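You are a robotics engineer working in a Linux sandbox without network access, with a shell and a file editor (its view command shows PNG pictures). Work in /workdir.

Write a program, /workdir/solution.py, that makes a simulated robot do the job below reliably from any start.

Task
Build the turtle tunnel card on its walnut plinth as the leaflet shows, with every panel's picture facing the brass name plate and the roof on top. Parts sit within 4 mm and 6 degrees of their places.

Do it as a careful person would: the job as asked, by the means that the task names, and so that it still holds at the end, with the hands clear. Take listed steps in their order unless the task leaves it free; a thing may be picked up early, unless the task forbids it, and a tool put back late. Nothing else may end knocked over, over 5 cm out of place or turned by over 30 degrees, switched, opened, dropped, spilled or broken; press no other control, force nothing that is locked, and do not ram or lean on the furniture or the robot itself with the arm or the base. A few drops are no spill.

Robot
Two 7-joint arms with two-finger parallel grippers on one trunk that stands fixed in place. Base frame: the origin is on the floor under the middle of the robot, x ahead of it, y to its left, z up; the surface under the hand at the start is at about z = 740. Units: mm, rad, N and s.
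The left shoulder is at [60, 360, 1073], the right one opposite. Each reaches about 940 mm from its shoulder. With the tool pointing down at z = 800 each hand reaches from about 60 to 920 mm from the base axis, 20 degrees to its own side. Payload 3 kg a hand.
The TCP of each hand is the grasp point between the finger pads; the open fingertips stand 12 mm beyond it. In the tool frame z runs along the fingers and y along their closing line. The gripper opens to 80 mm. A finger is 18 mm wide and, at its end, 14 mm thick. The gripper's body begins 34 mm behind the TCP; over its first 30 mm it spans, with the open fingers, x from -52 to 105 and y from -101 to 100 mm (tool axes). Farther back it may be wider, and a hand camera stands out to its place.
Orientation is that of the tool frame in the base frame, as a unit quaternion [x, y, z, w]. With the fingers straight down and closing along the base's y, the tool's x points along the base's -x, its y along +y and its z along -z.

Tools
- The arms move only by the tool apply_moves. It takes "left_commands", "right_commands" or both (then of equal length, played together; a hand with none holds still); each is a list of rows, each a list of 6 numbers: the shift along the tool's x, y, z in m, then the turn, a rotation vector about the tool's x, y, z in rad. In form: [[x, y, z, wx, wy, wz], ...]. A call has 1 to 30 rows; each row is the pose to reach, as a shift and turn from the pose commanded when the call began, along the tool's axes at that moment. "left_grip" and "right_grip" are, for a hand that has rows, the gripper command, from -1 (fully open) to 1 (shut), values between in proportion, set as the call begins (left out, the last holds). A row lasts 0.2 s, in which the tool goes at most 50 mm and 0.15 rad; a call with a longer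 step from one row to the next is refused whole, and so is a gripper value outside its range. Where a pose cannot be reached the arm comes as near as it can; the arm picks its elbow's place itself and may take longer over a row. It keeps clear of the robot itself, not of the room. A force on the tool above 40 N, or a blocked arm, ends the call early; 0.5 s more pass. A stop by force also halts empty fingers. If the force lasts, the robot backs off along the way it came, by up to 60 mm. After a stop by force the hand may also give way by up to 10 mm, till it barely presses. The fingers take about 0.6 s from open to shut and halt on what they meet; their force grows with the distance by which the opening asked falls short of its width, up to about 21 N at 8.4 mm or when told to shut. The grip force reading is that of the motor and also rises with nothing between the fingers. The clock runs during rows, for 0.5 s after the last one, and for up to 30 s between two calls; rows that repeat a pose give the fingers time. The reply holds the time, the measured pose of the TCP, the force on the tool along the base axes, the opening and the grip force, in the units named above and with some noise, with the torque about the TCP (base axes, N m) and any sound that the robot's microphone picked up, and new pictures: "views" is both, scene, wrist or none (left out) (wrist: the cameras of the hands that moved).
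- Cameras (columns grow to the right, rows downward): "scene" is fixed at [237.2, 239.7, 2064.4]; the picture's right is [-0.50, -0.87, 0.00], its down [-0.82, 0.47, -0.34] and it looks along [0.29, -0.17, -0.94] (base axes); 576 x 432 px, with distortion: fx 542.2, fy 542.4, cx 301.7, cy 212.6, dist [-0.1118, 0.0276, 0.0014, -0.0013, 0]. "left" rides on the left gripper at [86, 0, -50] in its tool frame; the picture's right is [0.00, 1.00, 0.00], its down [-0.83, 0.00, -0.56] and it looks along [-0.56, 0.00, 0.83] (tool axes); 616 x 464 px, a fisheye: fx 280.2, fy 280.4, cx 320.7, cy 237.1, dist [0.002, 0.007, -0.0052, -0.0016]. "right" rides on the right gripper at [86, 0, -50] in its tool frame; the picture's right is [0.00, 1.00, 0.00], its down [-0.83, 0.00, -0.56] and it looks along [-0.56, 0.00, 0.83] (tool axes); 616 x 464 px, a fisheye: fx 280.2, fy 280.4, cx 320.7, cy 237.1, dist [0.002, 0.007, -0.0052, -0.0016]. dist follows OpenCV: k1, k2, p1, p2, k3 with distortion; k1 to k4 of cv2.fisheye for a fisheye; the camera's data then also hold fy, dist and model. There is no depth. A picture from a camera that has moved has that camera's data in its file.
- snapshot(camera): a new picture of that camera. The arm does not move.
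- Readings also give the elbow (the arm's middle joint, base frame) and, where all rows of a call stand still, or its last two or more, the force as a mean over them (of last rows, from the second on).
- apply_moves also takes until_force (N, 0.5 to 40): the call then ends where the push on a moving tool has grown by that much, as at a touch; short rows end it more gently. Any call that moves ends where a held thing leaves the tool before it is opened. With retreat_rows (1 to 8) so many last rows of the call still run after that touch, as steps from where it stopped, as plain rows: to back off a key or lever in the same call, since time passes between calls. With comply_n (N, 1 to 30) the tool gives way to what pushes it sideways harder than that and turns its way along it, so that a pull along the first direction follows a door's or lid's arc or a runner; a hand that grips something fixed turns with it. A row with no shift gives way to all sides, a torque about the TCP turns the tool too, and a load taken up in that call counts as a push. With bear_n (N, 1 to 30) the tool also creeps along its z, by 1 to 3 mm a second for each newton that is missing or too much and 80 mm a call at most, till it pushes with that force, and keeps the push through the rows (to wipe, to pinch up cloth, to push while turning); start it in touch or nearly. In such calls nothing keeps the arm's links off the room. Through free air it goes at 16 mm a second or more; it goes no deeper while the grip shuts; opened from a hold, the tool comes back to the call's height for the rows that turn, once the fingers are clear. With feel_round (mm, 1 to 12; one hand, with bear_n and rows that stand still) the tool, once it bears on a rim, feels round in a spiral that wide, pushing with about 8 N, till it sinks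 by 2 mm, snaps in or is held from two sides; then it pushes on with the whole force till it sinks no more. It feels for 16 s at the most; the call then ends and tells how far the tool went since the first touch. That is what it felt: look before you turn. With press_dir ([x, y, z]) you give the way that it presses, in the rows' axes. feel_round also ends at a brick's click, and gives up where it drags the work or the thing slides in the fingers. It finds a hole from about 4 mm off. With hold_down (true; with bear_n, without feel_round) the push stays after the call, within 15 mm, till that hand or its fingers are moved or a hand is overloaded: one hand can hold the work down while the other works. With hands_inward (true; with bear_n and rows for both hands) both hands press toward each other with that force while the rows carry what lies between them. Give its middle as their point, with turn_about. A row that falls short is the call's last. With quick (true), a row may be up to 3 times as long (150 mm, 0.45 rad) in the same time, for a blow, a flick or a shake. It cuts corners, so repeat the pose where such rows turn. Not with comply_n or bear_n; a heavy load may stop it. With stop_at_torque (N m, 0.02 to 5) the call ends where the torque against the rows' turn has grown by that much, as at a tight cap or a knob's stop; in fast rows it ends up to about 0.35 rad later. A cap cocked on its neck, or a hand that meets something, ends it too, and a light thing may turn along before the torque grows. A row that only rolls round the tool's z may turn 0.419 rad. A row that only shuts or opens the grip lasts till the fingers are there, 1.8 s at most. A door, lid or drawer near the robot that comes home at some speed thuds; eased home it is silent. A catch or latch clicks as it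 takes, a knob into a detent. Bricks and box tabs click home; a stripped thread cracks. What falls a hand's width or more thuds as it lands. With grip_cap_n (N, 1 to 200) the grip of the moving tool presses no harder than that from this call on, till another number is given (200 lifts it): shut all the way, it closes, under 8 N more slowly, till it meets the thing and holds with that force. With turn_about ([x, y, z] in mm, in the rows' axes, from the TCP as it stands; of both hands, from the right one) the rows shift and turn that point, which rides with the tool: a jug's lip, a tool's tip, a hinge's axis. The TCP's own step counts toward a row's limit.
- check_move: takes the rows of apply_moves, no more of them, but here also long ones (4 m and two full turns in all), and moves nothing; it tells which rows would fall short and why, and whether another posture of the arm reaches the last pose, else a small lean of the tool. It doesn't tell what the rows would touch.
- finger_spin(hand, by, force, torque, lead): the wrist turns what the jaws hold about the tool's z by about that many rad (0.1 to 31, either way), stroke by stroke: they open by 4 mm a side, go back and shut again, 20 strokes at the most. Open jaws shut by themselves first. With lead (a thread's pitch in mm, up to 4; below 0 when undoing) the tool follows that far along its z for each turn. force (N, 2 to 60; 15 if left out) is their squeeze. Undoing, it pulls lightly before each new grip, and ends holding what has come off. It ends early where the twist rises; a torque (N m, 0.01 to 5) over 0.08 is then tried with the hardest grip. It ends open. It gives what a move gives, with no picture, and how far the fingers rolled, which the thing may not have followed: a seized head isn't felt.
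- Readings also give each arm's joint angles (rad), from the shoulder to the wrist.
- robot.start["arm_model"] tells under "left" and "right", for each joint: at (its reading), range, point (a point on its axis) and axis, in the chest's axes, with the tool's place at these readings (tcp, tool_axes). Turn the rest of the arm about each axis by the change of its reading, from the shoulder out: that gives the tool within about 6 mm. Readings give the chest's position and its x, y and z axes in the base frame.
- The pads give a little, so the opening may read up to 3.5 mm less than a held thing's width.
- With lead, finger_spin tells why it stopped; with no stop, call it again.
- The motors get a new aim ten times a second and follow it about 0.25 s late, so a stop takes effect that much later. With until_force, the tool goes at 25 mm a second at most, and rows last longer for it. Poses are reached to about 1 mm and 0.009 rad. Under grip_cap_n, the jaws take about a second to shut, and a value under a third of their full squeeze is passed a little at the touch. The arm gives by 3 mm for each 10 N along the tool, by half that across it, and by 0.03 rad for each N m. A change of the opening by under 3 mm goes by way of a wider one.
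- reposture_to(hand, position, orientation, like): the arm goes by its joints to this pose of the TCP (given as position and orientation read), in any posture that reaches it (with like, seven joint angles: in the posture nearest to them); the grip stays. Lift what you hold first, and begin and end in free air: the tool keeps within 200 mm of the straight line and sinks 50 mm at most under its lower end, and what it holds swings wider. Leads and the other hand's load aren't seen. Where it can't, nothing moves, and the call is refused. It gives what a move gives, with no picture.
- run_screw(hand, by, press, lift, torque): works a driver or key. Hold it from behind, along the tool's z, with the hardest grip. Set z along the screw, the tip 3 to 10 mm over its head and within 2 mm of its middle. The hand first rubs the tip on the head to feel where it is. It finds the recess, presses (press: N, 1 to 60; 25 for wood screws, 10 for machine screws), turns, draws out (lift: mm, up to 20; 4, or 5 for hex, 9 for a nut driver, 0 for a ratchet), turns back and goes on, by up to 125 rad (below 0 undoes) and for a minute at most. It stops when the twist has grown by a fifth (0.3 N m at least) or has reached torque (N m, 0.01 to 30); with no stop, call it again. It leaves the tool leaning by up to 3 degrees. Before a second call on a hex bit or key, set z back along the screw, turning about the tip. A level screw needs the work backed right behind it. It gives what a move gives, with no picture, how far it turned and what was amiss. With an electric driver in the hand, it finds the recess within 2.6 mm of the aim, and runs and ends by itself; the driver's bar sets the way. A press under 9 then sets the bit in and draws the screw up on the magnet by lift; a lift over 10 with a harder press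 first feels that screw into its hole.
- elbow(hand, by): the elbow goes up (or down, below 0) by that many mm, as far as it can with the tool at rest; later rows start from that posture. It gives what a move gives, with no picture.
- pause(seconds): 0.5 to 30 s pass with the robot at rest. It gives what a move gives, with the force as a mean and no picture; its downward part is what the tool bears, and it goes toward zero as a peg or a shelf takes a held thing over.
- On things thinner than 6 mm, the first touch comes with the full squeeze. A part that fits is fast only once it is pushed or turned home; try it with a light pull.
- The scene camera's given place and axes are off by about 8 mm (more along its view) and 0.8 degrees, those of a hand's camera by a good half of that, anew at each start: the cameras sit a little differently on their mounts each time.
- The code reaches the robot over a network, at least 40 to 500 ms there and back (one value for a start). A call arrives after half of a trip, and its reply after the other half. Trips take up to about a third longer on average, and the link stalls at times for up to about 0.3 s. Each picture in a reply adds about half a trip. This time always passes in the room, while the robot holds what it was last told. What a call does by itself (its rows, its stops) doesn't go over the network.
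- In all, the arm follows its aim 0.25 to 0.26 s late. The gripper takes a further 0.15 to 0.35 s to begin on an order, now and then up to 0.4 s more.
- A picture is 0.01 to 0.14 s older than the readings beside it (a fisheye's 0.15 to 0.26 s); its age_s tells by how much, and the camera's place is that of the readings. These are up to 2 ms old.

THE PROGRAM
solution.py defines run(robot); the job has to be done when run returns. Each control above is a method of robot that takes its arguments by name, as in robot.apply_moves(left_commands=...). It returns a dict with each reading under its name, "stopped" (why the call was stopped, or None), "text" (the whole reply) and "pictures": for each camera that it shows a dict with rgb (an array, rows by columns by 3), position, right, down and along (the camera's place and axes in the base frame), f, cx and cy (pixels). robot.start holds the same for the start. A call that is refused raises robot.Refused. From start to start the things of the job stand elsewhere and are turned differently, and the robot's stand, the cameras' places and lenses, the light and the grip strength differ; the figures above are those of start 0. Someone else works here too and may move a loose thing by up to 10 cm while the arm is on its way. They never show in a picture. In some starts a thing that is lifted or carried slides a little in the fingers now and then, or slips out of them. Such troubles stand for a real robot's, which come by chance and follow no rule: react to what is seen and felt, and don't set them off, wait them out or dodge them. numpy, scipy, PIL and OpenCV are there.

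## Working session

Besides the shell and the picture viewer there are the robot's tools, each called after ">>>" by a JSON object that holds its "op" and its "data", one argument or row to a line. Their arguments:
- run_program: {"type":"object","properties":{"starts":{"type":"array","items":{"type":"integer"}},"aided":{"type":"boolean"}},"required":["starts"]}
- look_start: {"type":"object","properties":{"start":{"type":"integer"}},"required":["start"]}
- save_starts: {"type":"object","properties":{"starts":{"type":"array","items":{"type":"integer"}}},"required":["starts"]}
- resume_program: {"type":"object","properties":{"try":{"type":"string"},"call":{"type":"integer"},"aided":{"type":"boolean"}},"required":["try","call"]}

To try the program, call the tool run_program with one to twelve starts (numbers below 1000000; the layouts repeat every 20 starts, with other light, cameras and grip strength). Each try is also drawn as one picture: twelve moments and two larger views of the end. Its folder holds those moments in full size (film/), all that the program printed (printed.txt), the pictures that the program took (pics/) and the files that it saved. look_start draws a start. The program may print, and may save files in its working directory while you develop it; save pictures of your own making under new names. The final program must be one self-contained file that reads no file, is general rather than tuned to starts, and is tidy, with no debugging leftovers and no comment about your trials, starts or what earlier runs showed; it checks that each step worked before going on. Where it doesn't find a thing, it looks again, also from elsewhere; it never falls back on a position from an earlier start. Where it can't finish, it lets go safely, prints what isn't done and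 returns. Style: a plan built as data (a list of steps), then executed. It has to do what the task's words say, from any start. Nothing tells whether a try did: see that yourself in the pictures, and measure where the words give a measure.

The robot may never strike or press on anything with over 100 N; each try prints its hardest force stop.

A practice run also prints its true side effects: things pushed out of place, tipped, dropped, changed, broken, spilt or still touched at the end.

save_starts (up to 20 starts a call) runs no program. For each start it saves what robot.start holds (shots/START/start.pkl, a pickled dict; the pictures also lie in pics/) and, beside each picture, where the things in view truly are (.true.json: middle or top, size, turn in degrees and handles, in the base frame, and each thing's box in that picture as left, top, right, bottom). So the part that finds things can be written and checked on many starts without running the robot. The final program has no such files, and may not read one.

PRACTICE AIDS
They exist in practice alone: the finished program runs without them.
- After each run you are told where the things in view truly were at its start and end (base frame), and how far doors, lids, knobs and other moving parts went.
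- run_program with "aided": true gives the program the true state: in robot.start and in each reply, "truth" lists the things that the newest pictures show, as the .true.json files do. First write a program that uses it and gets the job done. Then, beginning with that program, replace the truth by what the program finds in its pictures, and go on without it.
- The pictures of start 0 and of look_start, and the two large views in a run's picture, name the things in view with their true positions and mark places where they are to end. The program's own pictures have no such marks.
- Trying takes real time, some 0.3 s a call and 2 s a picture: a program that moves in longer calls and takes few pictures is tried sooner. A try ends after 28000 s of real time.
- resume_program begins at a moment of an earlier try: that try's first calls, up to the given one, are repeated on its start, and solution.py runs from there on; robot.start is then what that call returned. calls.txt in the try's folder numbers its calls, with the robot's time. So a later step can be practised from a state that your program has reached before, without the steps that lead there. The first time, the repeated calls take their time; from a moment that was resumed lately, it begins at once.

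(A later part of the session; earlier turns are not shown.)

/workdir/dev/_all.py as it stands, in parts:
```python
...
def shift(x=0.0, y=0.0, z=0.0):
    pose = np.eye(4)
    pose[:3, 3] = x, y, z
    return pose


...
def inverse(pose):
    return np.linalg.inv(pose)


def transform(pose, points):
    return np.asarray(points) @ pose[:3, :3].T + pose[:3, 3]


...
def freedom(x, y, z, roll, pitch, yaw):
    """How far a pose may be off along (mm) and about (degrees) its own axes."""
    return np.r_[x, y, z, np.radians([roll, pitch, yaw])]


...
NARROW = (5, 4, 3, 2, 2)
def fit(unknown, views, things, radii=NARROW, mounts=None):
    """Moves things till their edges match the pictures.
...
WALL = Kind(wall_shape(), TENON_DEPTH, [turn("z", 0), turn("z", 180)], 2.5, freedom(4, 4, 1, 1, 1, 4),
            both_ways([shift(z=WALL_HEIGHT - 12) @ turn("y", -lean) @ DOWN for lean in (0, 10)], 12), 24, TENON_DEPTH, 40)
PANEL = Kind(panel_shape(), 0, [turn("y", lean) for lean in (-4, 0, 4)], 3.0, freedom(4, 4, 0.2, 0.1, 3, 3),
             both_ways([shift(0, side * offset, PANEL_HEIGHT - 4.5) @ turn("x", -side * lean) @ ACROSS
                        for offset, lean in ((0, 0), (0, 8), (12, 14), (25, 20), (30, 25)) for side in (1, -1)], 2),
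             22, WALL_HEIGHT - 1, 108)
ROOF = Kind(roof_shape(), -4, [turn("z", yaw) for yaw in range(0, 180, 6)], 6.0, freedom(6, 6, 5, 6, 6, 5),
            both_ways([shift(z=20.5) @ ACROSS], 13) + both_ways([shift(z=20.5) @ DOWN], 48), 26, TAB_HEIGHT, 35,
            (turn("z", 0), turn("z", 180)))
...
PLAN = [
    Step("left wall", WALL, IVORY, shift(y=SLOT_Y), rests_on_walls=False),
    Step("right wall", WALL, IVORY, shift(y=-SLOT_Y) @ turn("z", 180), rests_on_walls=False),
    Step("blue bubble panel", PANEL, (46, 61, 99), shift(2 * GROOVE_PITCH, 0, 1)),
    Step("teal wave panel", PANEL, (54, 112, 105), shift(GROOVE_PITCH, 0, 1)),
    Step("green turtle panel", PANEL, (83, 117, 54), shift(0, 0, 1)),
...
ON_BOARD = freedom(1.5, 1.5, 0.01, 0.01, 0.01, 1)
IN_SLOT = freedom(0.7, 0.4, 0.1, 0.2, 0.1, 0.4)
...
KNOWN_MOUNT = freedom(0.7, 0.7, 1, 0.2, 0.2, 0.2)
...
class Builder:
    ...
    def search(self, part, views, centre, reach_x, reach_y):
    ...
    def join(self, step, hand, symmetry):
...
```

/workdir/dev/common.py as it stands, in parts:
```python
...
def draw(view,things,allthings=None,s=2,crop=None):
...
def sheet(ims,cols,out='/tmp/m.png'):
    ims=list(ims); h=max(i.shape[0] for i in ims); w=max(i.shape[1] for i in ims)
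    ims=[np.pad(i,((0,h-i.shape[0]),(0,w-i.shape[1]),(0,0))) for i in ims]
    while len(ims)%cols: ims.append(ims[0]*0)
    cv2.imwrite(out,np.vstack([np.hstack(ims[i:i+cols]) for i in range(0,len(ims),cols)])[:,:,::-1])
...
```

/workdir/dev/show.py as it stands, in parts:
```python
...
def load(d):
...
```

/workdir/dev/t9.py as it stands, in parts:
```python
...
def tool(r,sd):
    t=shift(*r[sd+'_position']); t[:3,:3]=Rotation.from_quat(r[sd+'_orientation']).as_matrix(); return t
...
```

View /tmp/m.png

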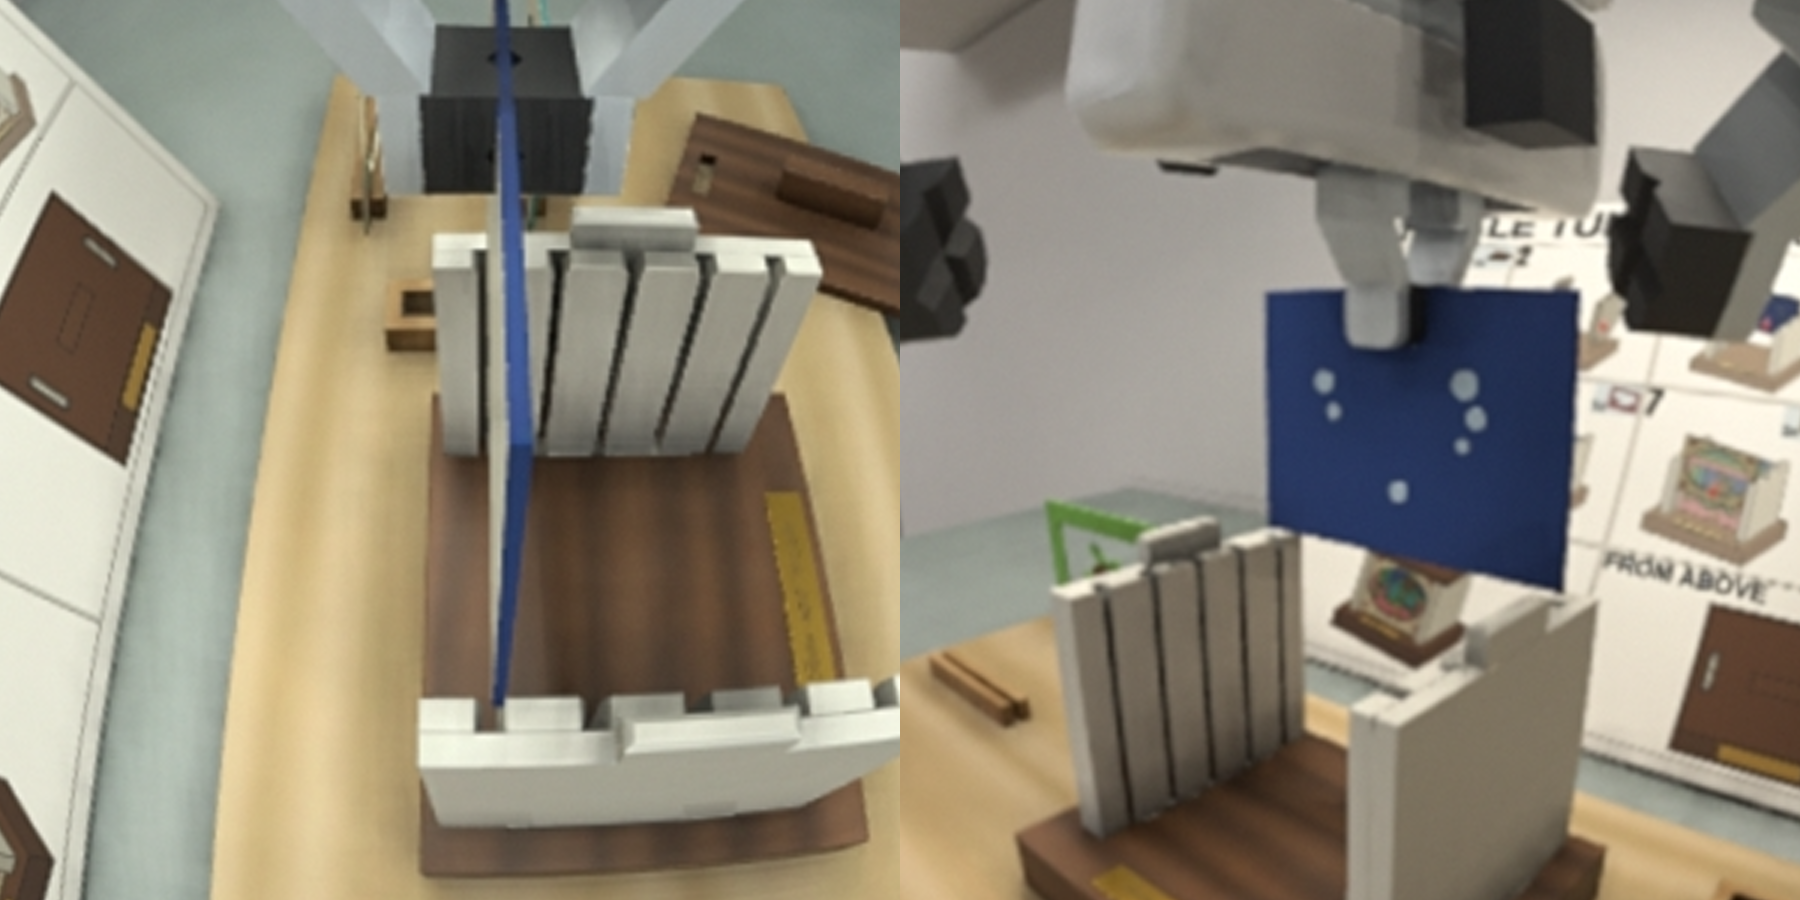

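```bash
cd /workdir/dev; cat > t10.py <<'E'
from show import *
import common
H={WALL:39,PANEL:40,ROOF:13.5}
def toolof(r,sd):
    t=shift(*r[sd+'_position']); t[:3,:3]=Rotation.from_quat(r[sd+'_orientation']).as_matrix(); return t
def cases(d):
    log,arms,vs,things=load(d)
    for i,(n,kw,r) in enumerate(log):
        for k,sd in enumerate(('left','right')):
            if kw.get(sd+'_grip')==1:
                # grasp
                th=things(i); tool=toolof(r,sd)
                j=i+1
                while j<len(log) and not (j in vs and j+1 in vs): j+=1
                j+=3
                if j not in vs or j+1 not in vs or any(log[m][2].get('stopped') for m in range(i,j)): continue
                pi=min(range(1,9),key=lambda m:1e9 if th[m].pose is None else np.linalg.norm(transform(th[m].pose,(0,0,2*H[th[m].kind]))-tool[:3,3]))
                hold=inverse(tool)@th[pi].pose
                yield d,j,arms,vs,things,k,pi,hold,th[0].pose
def square(hold,kind):
    # centre between the pads and parallel to them
    ax=np.argmax(abs(hold[1,:3])); n=hold[:3,ax]*np.sign(hold[1,ax])
    R=Rotation.align_vectors([[0,1,0]],[n])[0].as_matrix(); M=np.eye(4); M[:3,:3]=R; h=M@hold; h[1,3]=0; return h
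if __name__=='__main__':
  res={}
  for d in sys.argv[1:]:
    for d,j,arms,vs,things,k,pi,hold,pl0 in cases(d):
        views=[vs[j],vs[j+1]]; T_=views[0].truth+views[1].truth
        row={}
        for var in 'abcde':
            th=things(j); pl=th[0]; part=th[pi]; pl.pose=pl0
            if part.kind is not PANEL: break
            part.pose=views[0].tools[k]@square(hold,part.kind)
            unk={pl:ON_BOARD}
            for w,s in zip(th[1:3],PLAN): w.pose=pl.pose@s.place; unk[w]=IN_SLOT
            m=[h.mount_error for h in arms.hands]
            KM=dict.fromkeys(arms.hands,KNOWN_MOUNT)
            if var=='a': unk[part]=freedom(1,6,6,6,.6,.6); fit(unk,views,th,NARROW,KM)
            if var=='b': fit(unk,views,th,NARROW)
            if var=='c': fit(unk,[views[k]],th,NARROW)
            if var=='d': fit(unk,views,th,NARROW); fit({part:freedom(.01,6,6,6,.01,.01)},[views[1-k]],th,NARROW)
            if var=='e': unk[part]=freedom(.01,6,6,6,.01,.01); fit(unk,views,th,NARROW,KM)
            for h,a in zip(arms.hands,m): h.mount_error=a
            tw={tuple(t['centre']) for t in T_ if 'side wall' in t['name']}; tp=[t['centre'] for t in T_ if t['name']==part.name]
            if len(tw)!=2 or not tp: break
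            true=np.array(tp[0])-np.mean(list(tw),0)
            est=transform(part.pose,(0,0,40))-np.mean([transform(w.pose,(0,0,39)) for w in th[1:3]],0)
            row[var]=est-true; res.setdefault(var,[]).append(np.r_[est-true,k])
        if row: print(d,j,part.name[:5],*[row[v][:2].round(1) for v in row])
  for v,e in res.items():
    e=np.array(e); print(v,len(e),'L',e[e[:,3]==0,:3].mean(0),'R',e[e[:,3]==1,:3].mean(0),'rms',np.sqrt((e[:,:3]**2).mean(0)),'max',abs(e[:,:3]).max(0))
E
python3 t10.py $(cd ../runs; ls -d 010_* 009_*) | tail -32
```

```text
010_start4 167 pink  [0.4 0.6] [-0.   0.6] [0.1 0.8] [-0.   0.4] [0.4 0.6]
010_start4 191 cream [0.7 0.5] [0.4 0.3] [0.4 0.2] [0.4 0.7] [0.7 0.5]
010_start5 98 blue  [ 0.4 -0.2] [ 0.1 -1.3] [ 0.1 -1.1] [ 0.1 -0.1] [ 0.3 -0.2]
010_start5 122 teal  [0.2 0.1] [-0.2  0.1] [-0.1 -0.1] [-0.2  0.3] [0.2 0.1]
010_start5 148 green [-0.2 -0.1] [-0.3  0.1] [-0.2  0.3] [-0.3  0.3] [-0.2 -0. ]
010_start5 172 pink  [0.7 0.1] [ 0.3 -0.5] [ 0.4 -0.4] [ 0.4 -0. ] [0.7 0.1]
010_start5 196 cream [ 0.8 -0.9] [ 0.7 -1.8] [ 0.7 -1.9] [ 0.7 -1.1] [ 0.8 -0.9]
010_start6 93 blue  [0.3 0.2] [-0.3 -0.1] [-0.1  0. ] [-0.3  0.2] [0.3 0.3]
010_start6 117 teal  [0.6 0.6] [0.2 1.3] [0.2 1. ] [0.2 0.4] [0.6 0.6]
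010_start6 143 green [ 0.5 -0. ] [-0.1 -0.2] [-0.  0.] [-0.  -0.2] [0.5 0.1]
010_start6 167 pink  [-0.2  0.2] [-0.8  0. ] [-0.7  0.2] [-0.8  0.1] [-0.2  0.3]
010_start6 191 cream [-0.1  0.1] [-0.6 -0.2] [-0.7 -0.7] [-0.6  0.3] [-0.  0.]
010_start7 91 blue  [0.1 0.1] [-0.5  0. ] [-0.6  0.3] [-0.5 -0.1] [0.  0.2]
010_start7 115 teal  [-0.5  0.5] [-0.9  1.1] [-0.9  1.2] [-0.9  0.7] [-0.5  0.5]
010_start7 139 green [0.1 0.2] [-0.6  0.3] [-0.8  0.6] [-0.6 -0.1] [0.2 0.4]
010_start7 165 pink  [ 0.3 -0.4] [0.  0.1] [-0.   0.3] [ 0.  -0.5] [ 0.2 -0.4]
010_start7 189 cream [ 0.3 -0.1] [ 0.3 -0.6] [ 0.2 -0.8] [ 0.3 -0.2] [ 0.3 -0.1]
010_start8 96 blue  [0.2 0.1] [-0.1 -0.8] [-0.2 -0.3] [-0.1  0.1] [0.3 0.1]
010_start8 120 teal  [0.2 0.7] [-0.2  0.6] [-0.1  0.5] [-0.2  0.7] [0.2 0.8]
010_start8 144 green [0.  0.4] [-0.3  0.3] [-0.5  0.5] [-0.3  0.7] [0.1 0.4]
010_start8 168 pink  [-0.1 -0. ] [-0.2  0.1] [-0.3  0.6] [-0.2  0.6] [0.  0.1]
010_start8 192 cream [0.6 0.1] [0.3 0.8] [0.3 0.8] [ 0.3 -0.1] [0.7 0. ]
010_start9 91 blue  [ 0.1 -0.3] [-0.9 -1.1] [-0.8 -1. ] [-0.9 -0.3] [-0.  -0.3]
010_start9 115 teal  [-0.4 -0.6] [-1.2  0.1] [-1.2 -0.2] [-1.2 -0.5] [-0.5 -0.5]
010_start9 139 green [-0.3 -0.1] [-0.9 -0.8] [-0.9 -0.6] [-0.9  0.1] [-0.3 -0.1]
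010_start9 165 pink  [-0.7  0.4] [-1.7  0.2] [-1.7  0.5] [-1.7  0.4] [-0.8  0.4]
010_start9 189 cream [0.  0.1] [-0.  0.] [-0.  -0.1] [-0.  -0.1] [0.1 0.1]
a 69 L [ 0.12 -0.24 -0.85] R [-0.06 -0.5  -0.49] rms [1.11 2.67 1.32] max [ 8.43 15.97  8.1 ]
b 69 L [-0.27 -0.52 -0.81] R [-0.36 -0.43 -0.43] rms [1.27 2.66 1.54] max [ 9.56 15.47  7.59]
c 69 L [-0.27 -0.33 -0.78] R [-0.34 -0.54 -0.4 ] rms [1.29 2.65 1.52] max [ 9.56 15.58  7.59]
d 69 L [-0.27 -0.21 -0.81] R [-0.37 -0.46 -0.41] rms [1.27 2.54 1.24] max [ 9.58 14.71  7.42]
e 69 L [ 0.14 -0.21 -0.82] R [-0.1  -0.48 -0.5 ] rms [1.21 2.61 1.3 ] max [ 9.39 15.3   8.02]
```

```bash
cd /workdir/dev; cat >> t10.py <<'E'
  for v,e in res.items():
    e=np.array(e); ok=abs(np.array(res['a'])[:,1])<4; ok&=abs(np.array(res['a'])[:,0])<4; e=e[ok]
    print(v,len(e),'L',e[e[:,3]==0,:3].mean(0),'R',e[e[:,3]==1,:3].mean(0),'rms',np.sqrt((e[:,:3]**2).mean(0)),'max',abs(e[:,:3]).max(0))
E
python3 t10.py $(cd ../runs; ls -d 010_* 009_*) > /tmp/o.txt; grep "start14\|start1 \|start3 " /tmp/o.txt; tail -5 /tmp/o.txt
```

```text
009_start1 91 blue  [0.2 0.8] [-0.3 -0.5] [ 0.  -0.6] [-0.3  0.5] [0.2 0.9]
009_start1 115 teal  [ 0.6 -0.1] [0.2 0.8] [0.3 0.5] [ 0.2 -0.3] [ 0.7 -0.2]
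009_start1 139 green [ 0.2 -0.2] [-0.4 -0.6] [-0.2 -0.5] [-0.4 -0.5] [ 0.2 -0.1]
009_start1 163 pink  [0.5 0.3] [0.1 0.2] [0.2 0.5] [0.  0.3] [0.4 0.4]
009_start3 91 blue  [0.2 0.5] [-0.2 -0.2] [-0.3  0.1] [-0.2  0.5] [0.2 0.5]
009_start3 115 teal  [ 0.7 -0. ] [1.  0.6] [1.2 0.6] [ 1.  -0.2] [ 0.8 -0.1]
010_start1 93 blue  [ 0.4 -0.4] [-0.4 -0.8] [-0.3 -0.7] [-0.4 -0.5] [ 0.3 -0.3]
010_start1 117 teal  [ 0.6 -0.1] [ 0.2 -0.1] [-0.1 -0.4] [ 0.2 -0.8] [ 0.5 -0. ]
010_start1 141 green [ 0.  -0.2] [-0.2 -0.4] [-0.2 -0.3] [-0.2 -0.1] [ 0.1 -0.1]
010_start1 165 pink  [ 0.7 -0.2] [ 0.4 -0.4] [ 0.5 -0.4] [ 0.4 -0.2] [ 0.7 -0.1]
010_start1 189 cream [ 0.5 -0. ] [-0.1  0.2] [-0.2 -0.1] [-0.1  0.1] [ 0.6 -0.1]
010_start14 111 blue  [0.1 0.8] [-0.4  0.4] [-0.4  0.5] [-0.4  0.7] [0.1 0.8]
010_start14 146 teal  [0.1 0.4] [-0.2  0.8] [-0.2  0.7] [-0.2  0.4] [0.1 0.4]
010_start14 170 green [-0.  -0.5] [-0.2 -0.5] [-0.2 -0.2] [-0.2 -0.3] [ 0.  -0.4]
010_start14 205 pink  [ -0.8 -15.2] [ -0.4 -15.1] [ -1.4 -14.8] [ -0.4 -14.7] [ -0.7 -15.1]
010_start14 258 cream [ -8.4 -16. ] [ -9.6 -15.5] [ -9.6 -15.6] [ -9.6 -14.7] [ -9.4 -15.3]
010_start3 93 blue  [0.5 0.1] [ 0.4 -0.5] [ 0.5 -0.5] [ 0.4 -0.1] [0.4 0.1]
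010_start3 117 teal  [ 0.7 -0.5] [ 0.5 -0.3] [ 0.7 -0.3] [ 0.5 -0.5] [ 0.7 -0.5]
010_start3 148 green [ 0.2 -0.6] [ 0.3 -0.7] [ 0.1 -0.5] [ 0.3 -0.3] [ 0.2 -0.5]
a 67 L [ 0.15  0.12 -0.84] R [ 0.26  0.09 -0.82] rms [0.45 0.36 0.89] max [0.92 0.9  1.55]
b 67 L [-0.27 -0.17 -0.91] R [-0.01  0.15 -0.73] rms [0.55 0.57 1.18] max [1.73 1.85 4.01]
c 67 L [-0.24  0.02 -0.89] R [ 0.01  0.04 -0.7 ] rms [0.56 0.57 1.16] max [1.73 1.92 4.05]
d 67 L [-0.26  0.14 -0.81] R [-0.01  0.09 -0.71] rms [0.55 0.43 0.86] max [1.72 1.12 1.68]
e 67 L [ 0.16  0.16 -0.82] R [ 0.26  0.09 -0.82] rms [0.44 0.38 0.88] max [0.92 0.92 1.52]
```

```bash
cd /workdir/runs; for f in 009_*/printed.txt 010_*/trace.txt; do python3 - $f <<'E'
import sys,re
for l in open(sys.argv[1]):
    m=re.search(r'moved \[\s*([\d.]+)\s+([\d.]+)',l)
    if m and int(re.search(r'\[(\d+)\]',l).group(1))>29 and (float(m.group(1))>2.6 or float(m.group(2))>3.2) and 'start14' not in sys.argv[1] and float(re.search(r'sup ([\d.]+)',l).group(1))>.55: print(sys.argv[1][:11],l.strip()[:130])
E
done; cd ../dev; python3 - <<'E'
from show import *
log,arms,vs,things=load('010_start3')
print(sorted(vs)[-12:])
sheet([draw(vs[i],[],[],1) for i in sorted(vs) if 168<i<180],3)
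E
```

```text
009_start1/ [65] settle right wall [  0.62 -55.68  42.93  -0.4    0.55 179.31] sup 0.92 moved [3.47 0.56]
010_start1/ [65] measure right wall [  3.25 -56.15  37.13  -0.15   0.03 179.86] sup 0.93 moved [3.43 0.19] plinth [637.08  80.21   0.17]
010_start1/ [139] measure green turt [  1.85  -1.6  111.97  -0.02   0.33  -0.42] sup 1.00 moved [3.49 0.29] plinth [636.61  80.21   0.38]
010_start5/ [194] measure cream wind [-36.7    1.46 107.36   0.26   0.14  -0.15] sup 0.95 moved [2.76 0.2 ] plinth [635.65  28.96  -0.21]
010_start7/ [89] measure blue bubbl [ 34.56  -1.09 103.76   0.37   0.01  -0.69] sup 0.99 moved [4.96 0.27] plinth [636.48  30.48   0.32]
[161, 163, 172, 175, 177, 180, 183, 185, 194, 198, 203, 207]
```

View /tmp/m.png

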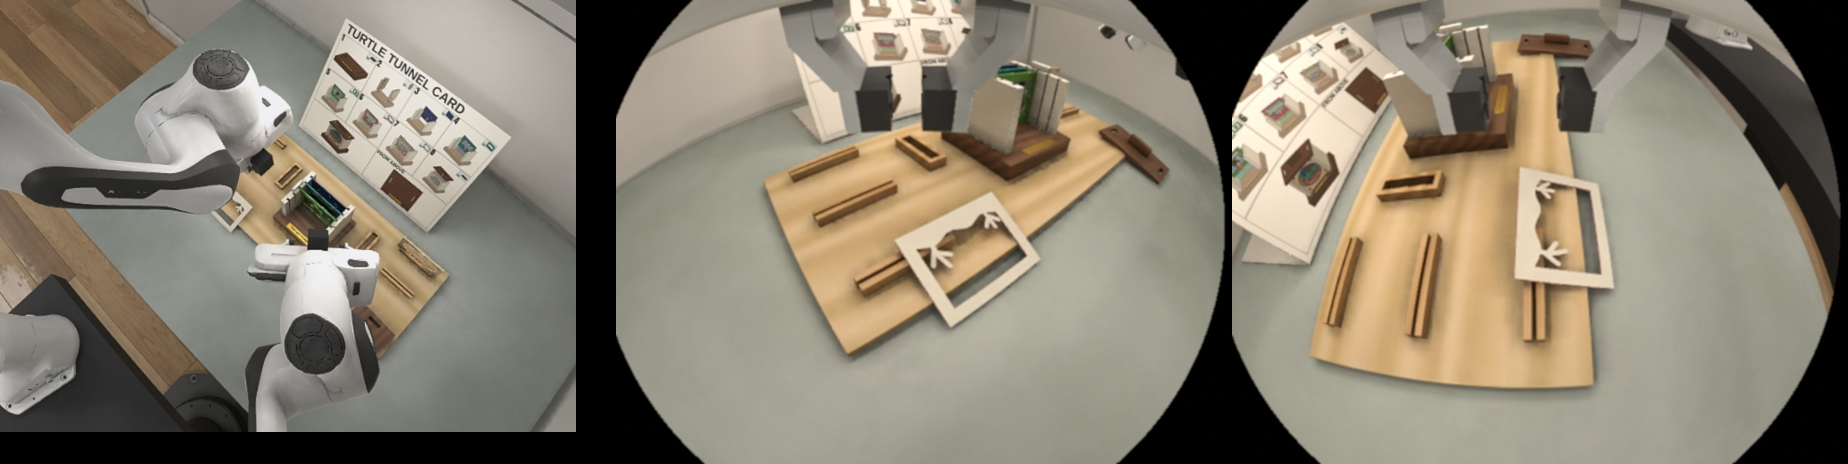

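```bash
cd /workdir/dev; cat > t11.py <<'E'
from t10 import *
for d in sys.argv[1:]:
    log,arms,vs,things=load(d); out=[]
    for i,(n,kw,r) in enumerate(log):
        for k,sd in enumerate(('left','right')):
            if kw.get(sd+'_grip')==1:
                th=things(i); tool=toolof(r,sd)
                j=i+1
                while j<len(log) and not (j in vs and j+1 in vs): j+=1
                if j>=len(log) or any(log[m][2].get('stopped') for m in range(i,j)): out.append('X'); continue
                pi=min(range(1,9),key=lambda m:1e9 if th[m].pose is None else np.linalg.norm(transform(th[m].pose,(0,0,2*H[th[m].kind]))-tool[:3,3]))
                part=th[pi]; hold=square(inverse(tool)@part.pose,part.kind)
                c=transform(vs[j].tools[k]@hold,(0,0,H[part.kind]))
                T_=vs[j].truth+vs[j+1].truth
                t=min(T_,key=lambda t:np.linalg.norm(t['centre']-c)); e=t['centre']-c
                out.append(f"{np.linalg.norm(e):.1f}"+(str(e.round(1)) if np.linalg.norm(e)>2.2 else ''))
    print(d,' '.join(out),'grip',max(r.get('left_grip_force',0) for _,_,r in log))
E
python3 t11.py $(cd ../runs; ls -d 008_* 009_* 010_*)
```

```text
008_start0 0.9 1.2 1.9 1.6 X grip 21.6
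009_start0 0.5 0.9 1.4 1.5 1.4 1.9 0.7 1.0 grip 21.5
009_start1 0.8 0.6 1.7 1.2 1.9 0.7 grip 26.5
009_start13 1.4 0.6 grip 41.9
009_start15 2.0 1.5 grip 34.3
009_start2 0.5 1.3 X grip 36.5
009_start3 1.0 1.4 1.7 0.5 grip 39.6
010_start1 0.6 0.2 1.2 1.5 1.2 1.2 0.7 grip 26.6
010_start13 0.2 0.7 0.4 1.5 1.4 0.7 0.8 grip 41.6
010_start14 0.9 2.1 1.0 1.3 1.4 3.8[ 0.2  0.4 -3.8] 1.1 0.7 grip 34.8
010_start15 0.9 0.4 1.2 1.2 0.7 0.6 0.7 0.7 grip 35.0
010_start2 0.4 0.5 0.8 1.0 1.6 1.1 0.3 1.1 grip 36.5
010_start3 1.1 0.9 2.5[-0.2  0.9  2.3] 1.7 1.7 X X grip 39.8
010_start4 0.5 0.4 2.0 1.4 2.8[0.8 0.9 2.6] 2.1 1.7 1.3 grip 36.6
010_start5 0.7 0.6 1.6 1.1 0.8 1.0 0.6 0.5 grip 34.5
010_start6 0.7 1.7 1.7 1.3 1.7 0.7 0.9 grip 25.6
010_start7 1.2 1.7 4.3[ 0.1 -0.7 -4.3] 1.3 1.3 0.3 1.6 1.8 grip 34.6
010_start8 0.8 1.5 1.2 0.8 0.6 0.9 0.6 0.8 grip 25.7
010_start9 1.1 0.7 1.8 1.7 2.3[0.4 1.2 1.9] 0.8 1.7 grip 29.5
```

```bash
cd /workdir; ls; wc -l src/*.py dev/*.py; cat src/a_geometry.py src/b_shapes.py
```

```text
dev
pics
runs
shots
solution.py
src
start0
truth.py
    78 src/a_geometry.py
   130 src/b_shapes.py
   168 src/c_vision.py
    64 src/d_search.py
   140 src/e_motion.py
    69 src/f_plan.py
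   269 src/g_builder.py
   918 dev/_all.py
    48 dev/base.py
    39 dev/common.py
    24 dev/ex1.py
    17 dev/ex2.py
    15 dev/ex3.py
    13 dev/ex4.py
    12 dev/fit1.py
    11 dev/fit2.py
    12 dev/mont.py
    59 dev/rec.py
    28 dev/show.py
    25 dev/t1.py
    54 dev/t10.py
    17 dev/t11.py
     6 dev/t2.py
    23 dev/t3.py
    25 dev/t4.py
    46 dev/t5.py
    13 dev/t6.py
    12 dev/t7.py
    35 dev/t8.py
    19 dev/t9.py
   110 dev/vis.py
  2499 total
"""Builds the turtle tunnel card: two walls, five picture panels and the roof.

Poses are 4x4 matrices in the base frame, lengths are mm. In the frame of every
part x points to the back of the finished card, y to its left and z up.
"""
from dataclasses import dataclass, field
from itertools import product

import cv2
import numpy as np
from scipy.spatial.transform import Rotation


# ------------------------------------------------------------------ geometry

def shift(x=0.0, y=0.0, z=0.0):
    pose = np.eye(4)
    pose[:3, 3] = x, y, z
    return pose


def turn(axis, degrees):
    pose = np.eye(4)
    pose[:3, :3] = Rotation.from_euler(axis, degrees, degrees=True).as_matrix()
    return pose


def from_vector(vector):
    """Pose from a shift (mm) and a rotation vector (rad)."""
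    pose = shift(*vector[:3])
    pose[:3, :3] = Rotation.from_rotvec(vector[3:]).as_matrix()
    return pose


def to_vector(pose):
    return np.r_[pose[:3, 3], Rotation.from_matrix(pose[:3, :3]).as_rotvec()]


def inverse(pose):
    return np.linalg.inv(pose)


def transform(pose, points):
    return np.asarray(points) @ pose[:3, :3].T + pose[:3, 3]


def between(start, end, share):
    return start @ from_vector(share * to_vector(inverse(start) @ end))


def gap(first, second):
    """Distance (mm) and angle (degrees) between two poses."""
    vector = to_vector(inverse(first) @ second)
    return np.linalg.norm(vector[:3]), np.degrees(np.linalg.norm(vector[3:]))


def heading(pose):
    return np.degrees(np.arctan2(pose[1, 0], pose[0, 0]))


def at_height(pose, z):
    return shift(z=z - pose[2, 3]) @ pose


def span(limit, step):
    """Evenly spaced values from -limit to limit."""
    return np.linspace(-limit, limit, 2 * int(round(limit / step)) + 1)


def crosses_box(origin, points, low, high):
    """Tells for each point whether the line from origin to it runs through the box."""
    direction = points - origin
    direction = np.where(np.abs(direction) < 1e-9, 1e-9, direction)
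    first, second = (low - origin) / direction, (high - origin) / direction
    enter = np.minimum(first, second).max(axis=1)
    leave = np.maximum(first, second).min(axis=1)
    return (enter < leave) & (enter < 1) & (leave > 0)


# ------------------------------------------------------------------ the parts of the kit

TABLE_Z = 740.0
BOARD_THICKNESS = 11.0
PLINTH_HEIGHT = 23.0
SLOT_Y = 56.55
WALL_HEIGHT = 82.0
TAB_HEIGHT = 11.0
TAB_Y = SLOT_Y + 3.0
TENON_DEPTH = 15.0
GROOVE_PITCH = 18.0
PANEL_HEIGHT = 80.0
ROOF_THICKNESS = 6.0
ROOF_HEIGHT = 27.0
AXES = np.eye(3)
NO_FACE = np.zeros(3)


class Shape:
    """Solid boxes, and sample points along the edges that show in a picture.

    A sample holds its place, the edge's direction, a direction across the edge,
    whether that side is brighter (1), darker (-1) or either (0), and the normals
    of two faces: it shows where just one of them is turned to the camera.
    A pair is two points, one on the part's own colour and one just off it.
    """

    def __init__(self):
        self.boxes = []
        self.samples = np.empty((0, 16))
        self.pairs = np.empty((0, 2, 3))

    def pair(self, on, off):
        """Adds a pair and its mirror image in y."""
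        pair = np.array([on, off], float)
        self.pairs = np.concatenate([self.pairs, [pair, pair * (1, -1, 1)]])

    def line(self, start, end, across, brighter, face, other_face):
        start, end = np.array(start, float), np.array(end, float)
        length = np.linalg.norm(end - start)
        count = max(1, int(length / 3))
        margin = min(1.5 / length, 0.35)
        shares = margin + (1 - 2 * margin) * (np.arange(count) + 0.5) / count
        rest = np.r_[(end - start) / length, across, face, other_face, brighter]
        rows = np.c_[start + np.outer(shares, end - start), np.tile(rest, (count, 1))]
        self.samples = np.vstack([self.samples, rows])
        return self

    def box(self, low, high, brighter=0, without=()):
        """A solid box and its outline, leaving out the edges of the faces (axis, side) given."""
        corners = np.array([low, high], float)
        self.boxes.append(corners)
        for along, i, j in product(range(3), (0, 1), (0, 1)):
            u, v = (along + 1) % 3, (along + 2) % 3
            if (u, i) in without or (v, j) in without:
                continue
            ends = corners.copy()
            ends[:, u], ends[:, v] = corners[i, u], corners[j, v]
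            faces = AXES[u] * (2 * i - 1), AXES[v] * (2 * j - 1)
            self.line(*ends, -faces[0] - faces[1], brighter, *faces)
        return self

    def patch(self, centre, half_x, half_y, brighter):
        """A rectangle on an upper face that is brighter or darker than that face."""
        for side in (-1, 1):
            for a, b in ((AXES[0] * half_x, AXES[1] * half_y), (AXES[1] * half_y, AXES[0] * half_x)):
                middle = np.array(centre) + side * a
                self.line(middle - b, middle + b, -side * a / np.linalg.norm(a), brighter, AXES[2], NO_FACE)
        return self


def plinth_shape():
    shape = Shape().box((-67.7, -75, -PLINTH_HEIGHT), (52.9, 75, 0), -1, without=[(2, 0)])
    shape.patch((-57.9, 0, 1.2), 6, 35, 1)
    for side in (-1, 1):
        shape.patch((0, side * SLOT_Y, 0), 30.3, 6.3, -1)
    for x in (-22, 0, 22):
        shape.pair((x, SLOT_Y - 12, 0), (x, SLOT_Y, 0))
        shape.pair((x, SLOT_Y + 12, 0), (x, SLOT_Y, 0))
        shape.pair((2 * x - 8, 69, 0), (2 * x - 8, 85, 0))
        shape.pair((46, 35 + x, 0), (61, 35 + x, 0))
    for y in (6, 17, 28):
        shape.pair((-45, y, 0), (-58, y, 0))
    shape.pair((-58, 44, 0), (-58, 29, 0))
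    for end in (-1, 1):
        shape.pair((end * 37, SLOT_Y, 0), (end * 24, SLOT_Y, 0))
    return shape


def wall_shape():
    """The origin is under the wall's body, and the grooves face its -y."""
    shape = Shape().box((-47.8, -6, 0), (47.8, 6, WALL_HEIGHT))
    shape.box((-15, 0, WALL_HEIGHT), (15, 6, WALL_HEIGHT + TAB_HEIGHT - 1), without=[(2, 0), (2, 1)])
    for groove, side in product(range(-2, 3), (-1, 1)):
        x = groove * GROOVE_PITCH
        across = -side * AXES[0]
        shape.line((x + side * 1.3, -6, 8), (x + side * 1.3, -6, WALL_HEIGHT - 6), across, -1, -AXES[1], NO_FACE)
        shape.line((x + side * 2.35, -6, WALL_HEIGHT), (x + side * 2.35, 0, WALL_HEIGHT), across, -1, AXES[2], NO_FACE)
    pairs = [((x + 5, -6, z), (x, -6, z)) for x in GROOVE_PITCH * np.arange(-2, 3) for z in (25, 65)]
    pairs += [((x, y, WALL_HEIGHT), (x, 3.3 * y, WALL_HEIGHT)) for x in (-43, -27, 27, 43) for y in (-3, 3)]
    pairs += [((end * 44, y, z), (end * 52, y, z)) for end in (-1, 1) for y, z in ((3, 82), (-6, 50), (-6, 20))]
    shape.pairs = np.array(pairs, float)
    return shape


def panel_shape():
    """The origin is under the panel, and the picture faces its -x."""
    shape = Shape().box((-1, -55, 0), (1, 55, PANEL_HEIGHT))
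    behind_holder = (shape.samples[:, 2] == 0) & (np.abs(shape.samples[:, 1]) < 44)
    shape.samples = shape.samples[~behind_holder]
    for z in range(10, 76, 9):
        shape.pair((-1, 51.5, z), (0, 59, z))
    for y in range(7, 52, 11):
        shape.pair((-1, y, 77), (0, y, 86))
    shape.pair((-1, 49, 5), (-1, 49, -6))
    return shape


def roof_shape():
    shape = Shape().box((-50, -72, 0), (50, 72, ROOF_THICKNESS), -1)
    shape.boxes.append(np.array([(-7, -25, ROOF_THICKNESS), (7, 25, ROOF_HEIGHT)]))
    for side in (-1, 1):
        shape.patch((0, side * TAB_Y, ROOF_THICKNESS), 15.8, 3.9, -1)
        for y in (10, 35, 60):
            shape.pair((side * 43, y, ROOF_THICKNESS), (side * 58, y, 0))
        for x in (14, 40):
            shape.pair((side * x, 67, ROOF_THICKNESS), (side * x, 80, 0))
    return shape
```

```bash
cd /workdir; cat src/c_vision.py src/d_search.py
```

```text
# ------------------------------------------------------------------ seeing

FISHEYE_RIM = 295.0


def hand_boxes(opening):
    """Boxes in the tool frame that hold the gripper's body and its fingers."""
    inner = opening / 2
    boxes = [((-35, -101, -260), (35, 101, -33))]
    for low, high in (((-10, inner - 1, -7), (10, inner + 15, 13)), ((-12, inner + 5, -34), (12, inner + 26, -5))):
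        boxes += [(low, high), ((low[0], -high[1], low[2]), (high[0], -low[1], high[2]))]
    return [np.array(box, float) for box in boxes]


class View:
    """One picture, with its camera and the solids that stood in its way."""

    def __init__(self, picture, hand=None, solids=()):
        self.picture, self.hand, self.solids = picture, hand, list(solids)
        self.given = shift(*picture["position"])
        axes = np.array([picture["right"], picture["down"], picture["along"]]).T
        self.given[:3, :3] = Rotation.from_matrix(axes).as_matrix()
        self.image = cv2.GaussianBlur(picture["rgb"].astype(np.float32), (0, 0), 0.6)

    @property
    def camera(self):
        if self.hand is None:
            return self.given
        return shift(*-self.hand.camera_offset) @ self.given @ self.hand.mount_error

    def pixels(self, points):
        """Pixels of points that are given in the camera's frame."""
        picture = self.picture
        x, y, z = points[..., 0], points[..., 1], points[..., 2]
        k = [float(value) for value in picture["dist"]]
        if picture["model"] == "fisheye":
            radius = np.hypot(x, y) + 1e-6
            angle = np.minimum(np.arctan2(radius, z), 1.3)
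            a = angle * angle
            scale = angle * (1 + a * (k[0] + a * (k[1] + a * (k[2] + a * k[3])))) / radius
            x, y = x * scale, y * scale
        else:
            z = np.maximum(z, 1)
            x, y = x / z, y / z
            a = x * x + y * y
            scale = 1 + a * (k[0] + a * (k[1] + a * k[4]))
            x, y = (x * scale + 2 * k[2] * x * y + k[3] * (a + 2 * x * x),
                    y * scale + k[2] * (a + 2 * y * y) + 2 * k[3] * x * y)
        return np.stack([picture["cx"] + picture["f"] * x, picture["cy"] + picture["fy"] * y], axis=-1)

    def project(self, points):
        return self.pixels(transform(inverse(self.camera), points))

    def within(self, pixels):
        height, width = self.image.shape[:2]
        u, v = pixels[..., 0], pixels[..., 1]
        inside = (u > 4) & (v > 4) & (u < width - 5) & (v < height - 5)
        if self.picture["model"] == "fisheye":
            inside &= np.hypot(u - self.picture["cx"], v - self.picture["cy"]) < FISHEYE_RIM
        return inside

    def sees(self, points, things):
        """Tells which points lie in the picture with no hand or thing before them."""
        seen = self.within(self.project(points))
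        solids = self.solids + [(thing.pose, thing.shape.boxes) for thing in things if thing.pose is not None]
        for pose, boxes in solids:
            back = inverse(pose)
            origin, local = transform(back, self.camera[:3, 3]), transform(back, points)
            for low, high in boxes:
                seen &= ~crosses_box(origin, local, low + 0.2, high - 0.2)
        return seen

    def edge_samples(self, thing, things):
        samples = thing.shape.samples
        sight = transform(inverse(thing.pose), self.camera[:3, 3]) - samples[:, :3]
        facing = [(sight * samples[:, k:k + 3]).sum(axis=1) > 0 for k in (9, 12)]
        samples = samples[facing[0] != facing[1]]
        return samples[self.sees(transform(thing.pose, samples[:, :3]), things)]

    def find_edges(self, pose, samples, radius):
        """Looks across each sample for its edge: (found, offset in pixels, normal in the picture)."""
        place = self.project(transform(pose, samples[:, :3]))
        along = self.project(transform(pose, samples[:, :3] + 0.5 * samples[:, 3:6])) - place
        across = self.project(transform(pose, samples[:, :3] + 0.5 * samples[:, 6:9])) - place
        along /= np.linalg.norm(along, axis=1, keepdims=True) + 1e-9
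        normal = along[:, ::-1] * (-1, 1)
        normal *= np.where((across * normal).sum(axis=1) < 0, -1, 1)[:, None]
        steps = np.arange(-radius - 1, radius + 1.01, 0.25)
        profile = 0
        for side in (-1, 0, 1):
            spots = ((place + side * along)[:, None] + steps[:, None] * normal[:, None]).astype(np.float32)
            profile = profile + cv2.remap(self.image, spots, None, cv2.INTER_CUBIC) / 3
        slope, steps = profile[:, 4:] - profile[:, :-4], steps[2:-2]
        strength = np.sqrt((slope ** 2).mean(axis=2))
        strength[slope.sum(axis=2) * samples[:, 15:] < 0] = 0
        middle = strength[:, 1:-1]
        peaks = (middle >= strength[:, :-2]) & (middle > strength[:, 2:]) & (middle > 3)
        merit = peaks * np.sqrt(middle) * np.exp(-0.5 * (steps[1:-1] / radius) ** 2)
        best, rows = merit.argmax(axis=1) + 1, np.arange(len(samples))
        before, top, after = (strength[rows, best + k] for k in (-1, 0, 1))
        offset = steps[best] + 0.125 * (before - after) / np.minimum(before - 2 * top + after, -1e-6)
        return peaks.any(axis=1), offset, normal


def freedom(x, y, z, roll, pitch, yaw):
    """How far a pose may be off along (mm) and about (degrees) its own axes."""
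    return np.r_[x, y, z, np.radians([roll, pitch, yaw])]


PROBES = [from_vector(1e-4 * row) for row in np.eye(6)]
WIDE = (12, 10, 8, 6, 4, 3, 2, 2)
NARROW = (5, 4, 3, 2, 2)


def fit(unknown, views, things, radii=NARROW, mounts=None):
    """Moves things till their edges match the pictures.

    unknown maps each thing to its freedom; things are all that may hide them;
    mounts maps hands to the freedom of their cameras, which are corrected along with them.
    """
    hands = mounts or {}
    owners = list(unknown) + list(hands)
    firsts = [thing.pose for thing in unknown] + [hand.mount_error for hand in hands]
    stiffness = 1 / np.concatenate([*unknown.values(), *hands.values()]) ** 2
    state = np.zeros(6 * len(owners))
    for radius in radii:
        slopes, offsets = [np.zeros((0, len(state)))], [np.zeros(0)]
        for view, thing in product(views, unknown):
            samples = view.edge_samples(thing, things)
            if not len(samples):
                continue
            found, offset, normal = view.find_edges(thing.pose, samples, radius)
            points, normal = samples[found, :3], normal[found]
            relative = inverse(view.camera) @ thing.pose
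            varied = {thing: [relative @ probe for probe in PROBES]}
            if view.hand in hands:
                varied[view.hand] = [inverse(probe) @ relative for probe in PROBES]
            place = view.pixels(transform(relative, points))
            slope = np.zeros((len(points), len(state)))
            for owner, poses in varied.items():
                for k, pose in enumerate(poses):
                    moved = view.pixels(transform(pose, points)) - place
                    slope[:, 6 * owners.index(owner) + k] = (moved * normal).sum(axis=1) / 1e-4
            slopes.append(slope)
            offsets.append(offset[found])
        slope, offset = np.vstack(slopes), np.concatenate(offsets)
        step = np.zeros_like(state)
        for scale in np.geomspace(radius, radius / 5, 10):
            weight = 1 / (1 + ((offset - slope @ step) / scale) ** 2) ** 2 / scale
            normal_matrix = slope.T @ (slope * weight[:, None]) + np.diag(stiffness)
            step = np.linalg.solve(normal_matrix, slope.T @ (weight * offset) - stiffness * state)
        state += step
        for owner, first, vector in zip(owners, firsts, state.reshape(-1, 6)):
            setattr(owner, "pose" if owner in unknown else "mount_error", first @ from_vector(vector))


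def support(thing, views, things):
    """Share of the thing's visible edge samples that the pictures bear out."""
    hits = total = 0
    for view in views:
        samples = view.edge_samples(thing, things)
        if len(samples):
            found, offset, _ = view.find_edges(thing.pose, samples, 2)
            hits += np.count_nonzero(found & (np.abs(offset) < 1))
            total += len(samples)
    return hits / max(total, 30)


def likeness(tones, colour):
    """How like the colour the tones (logarithms of red, green and blue) are, from 0 to 1."""
    difference = tones - np.log(np.array(colour, np.float32))
    brightness = difference.mean(axis=-1)
    tint = ((difference - brightness[..., None]) ** 2).sum(axis=-1)
    return np.exp(-0.5 * (tint / 0.2 ** 2 + (brightness / 0.5) ** 2))


def resemblance(thing, views, poses, pairs):
    """For each pose, how well the thing's colour ends in the pictures where the pairs say that it does."""
    points = pairs.reshape(-1, 3).astype(np.float32)
    total = np.zeros(len(poses))
    for view in views:
        tones = np.log(cv2.GaussianBlur(view.image, (0, 0), 0.7) + 4)
        alike = likeness(tones, thing.colour).ravel()
        tones = tones.reshape(-1, 3)
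        for first in range(0, len(poses), 20000):
            relative = (inverse(view.camera) @ poses[first:first + 20000]).astype(np.float32)
            pixels = view.pixels(points @ relative[:, :3, :3].transpose(0, 2, 1) + relative[:, None, :3, 3])
            inside = view.within(pixels)
            index = np.where(inside, np.rint(pixels) @ np.float32([1, view.image.shape[1]]), 0).astype(int)
            on, off = index[:, 0::2], index[:, 1::2]
            contrast = np.minimum(np.abs(tones[on] - tones[off]) @ np.float32([1.2, 1.2, 1.2]), 1)
            total[first:first + 20000] += (alike[on] * contrast * (inside[:, 0::2] & inside[:, 1::2])).mean(axis=1)
    return total / len(views)


def spread_poses(centre, reach_x, reach_y, step, orientations):
    """Every orientation at every point of a level grid about the centre."""
    x, y = np.meshgrid(span(reach_x, step), span(reach_y, step))
    poses = np.repeat((centre @ np.array(orientations))[:, None], x.size, axis=1)
    poses[:, :, :3, 3] += np.outer(x, centre[:3, 0]) + np.outer(y, centre[:3, 1])
    return poses.reshape(-1, 4, 4)


def likeliest(thing, views, poses, count):
    """The few distinct poses that resemble the pictures most, each with its resemblance."""
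    pairs = thing.shape.pairs
    for stride, keep in ((7, 30000), (3, 3000)):
        if len(poses) > keep:
            poses = poses[np.argsort(-resemblance(thing, views, poses, pairs[::stride]))[:keep]]
    merits = resemblance(thing, views, poses, pairs)
    chosen = []
    for index in np.argsort(-merits)[:500]:
        if all(np.any(np.greater(gap(poses[index], pose), (8, 12))) for pose, _ in chosen):
            chosen.append((poses[index], merits[index]))
            if len(chosen) == count:
                break
    return chosen


def settle(thing, guesses, loose, views, things, radii=WIDE):
    """Fits the thing from each guess and keeps the best. Returns how well the pictures bear that out."""
    results = []
    for guess in guesses:
        thing.pose = guess
        fit({thing: loose}, views, things, radii)
        backing = support(thing, views, things)
        results.append((backing * np.sqrt(resemblance(thing, views, thing.pose[None], thing.shape.pairs)[0] + 0.01),
                        backing, thing.pose))
    _, backing, thing.pose = max(results, key=lambda result: result[0])
    return backing
```

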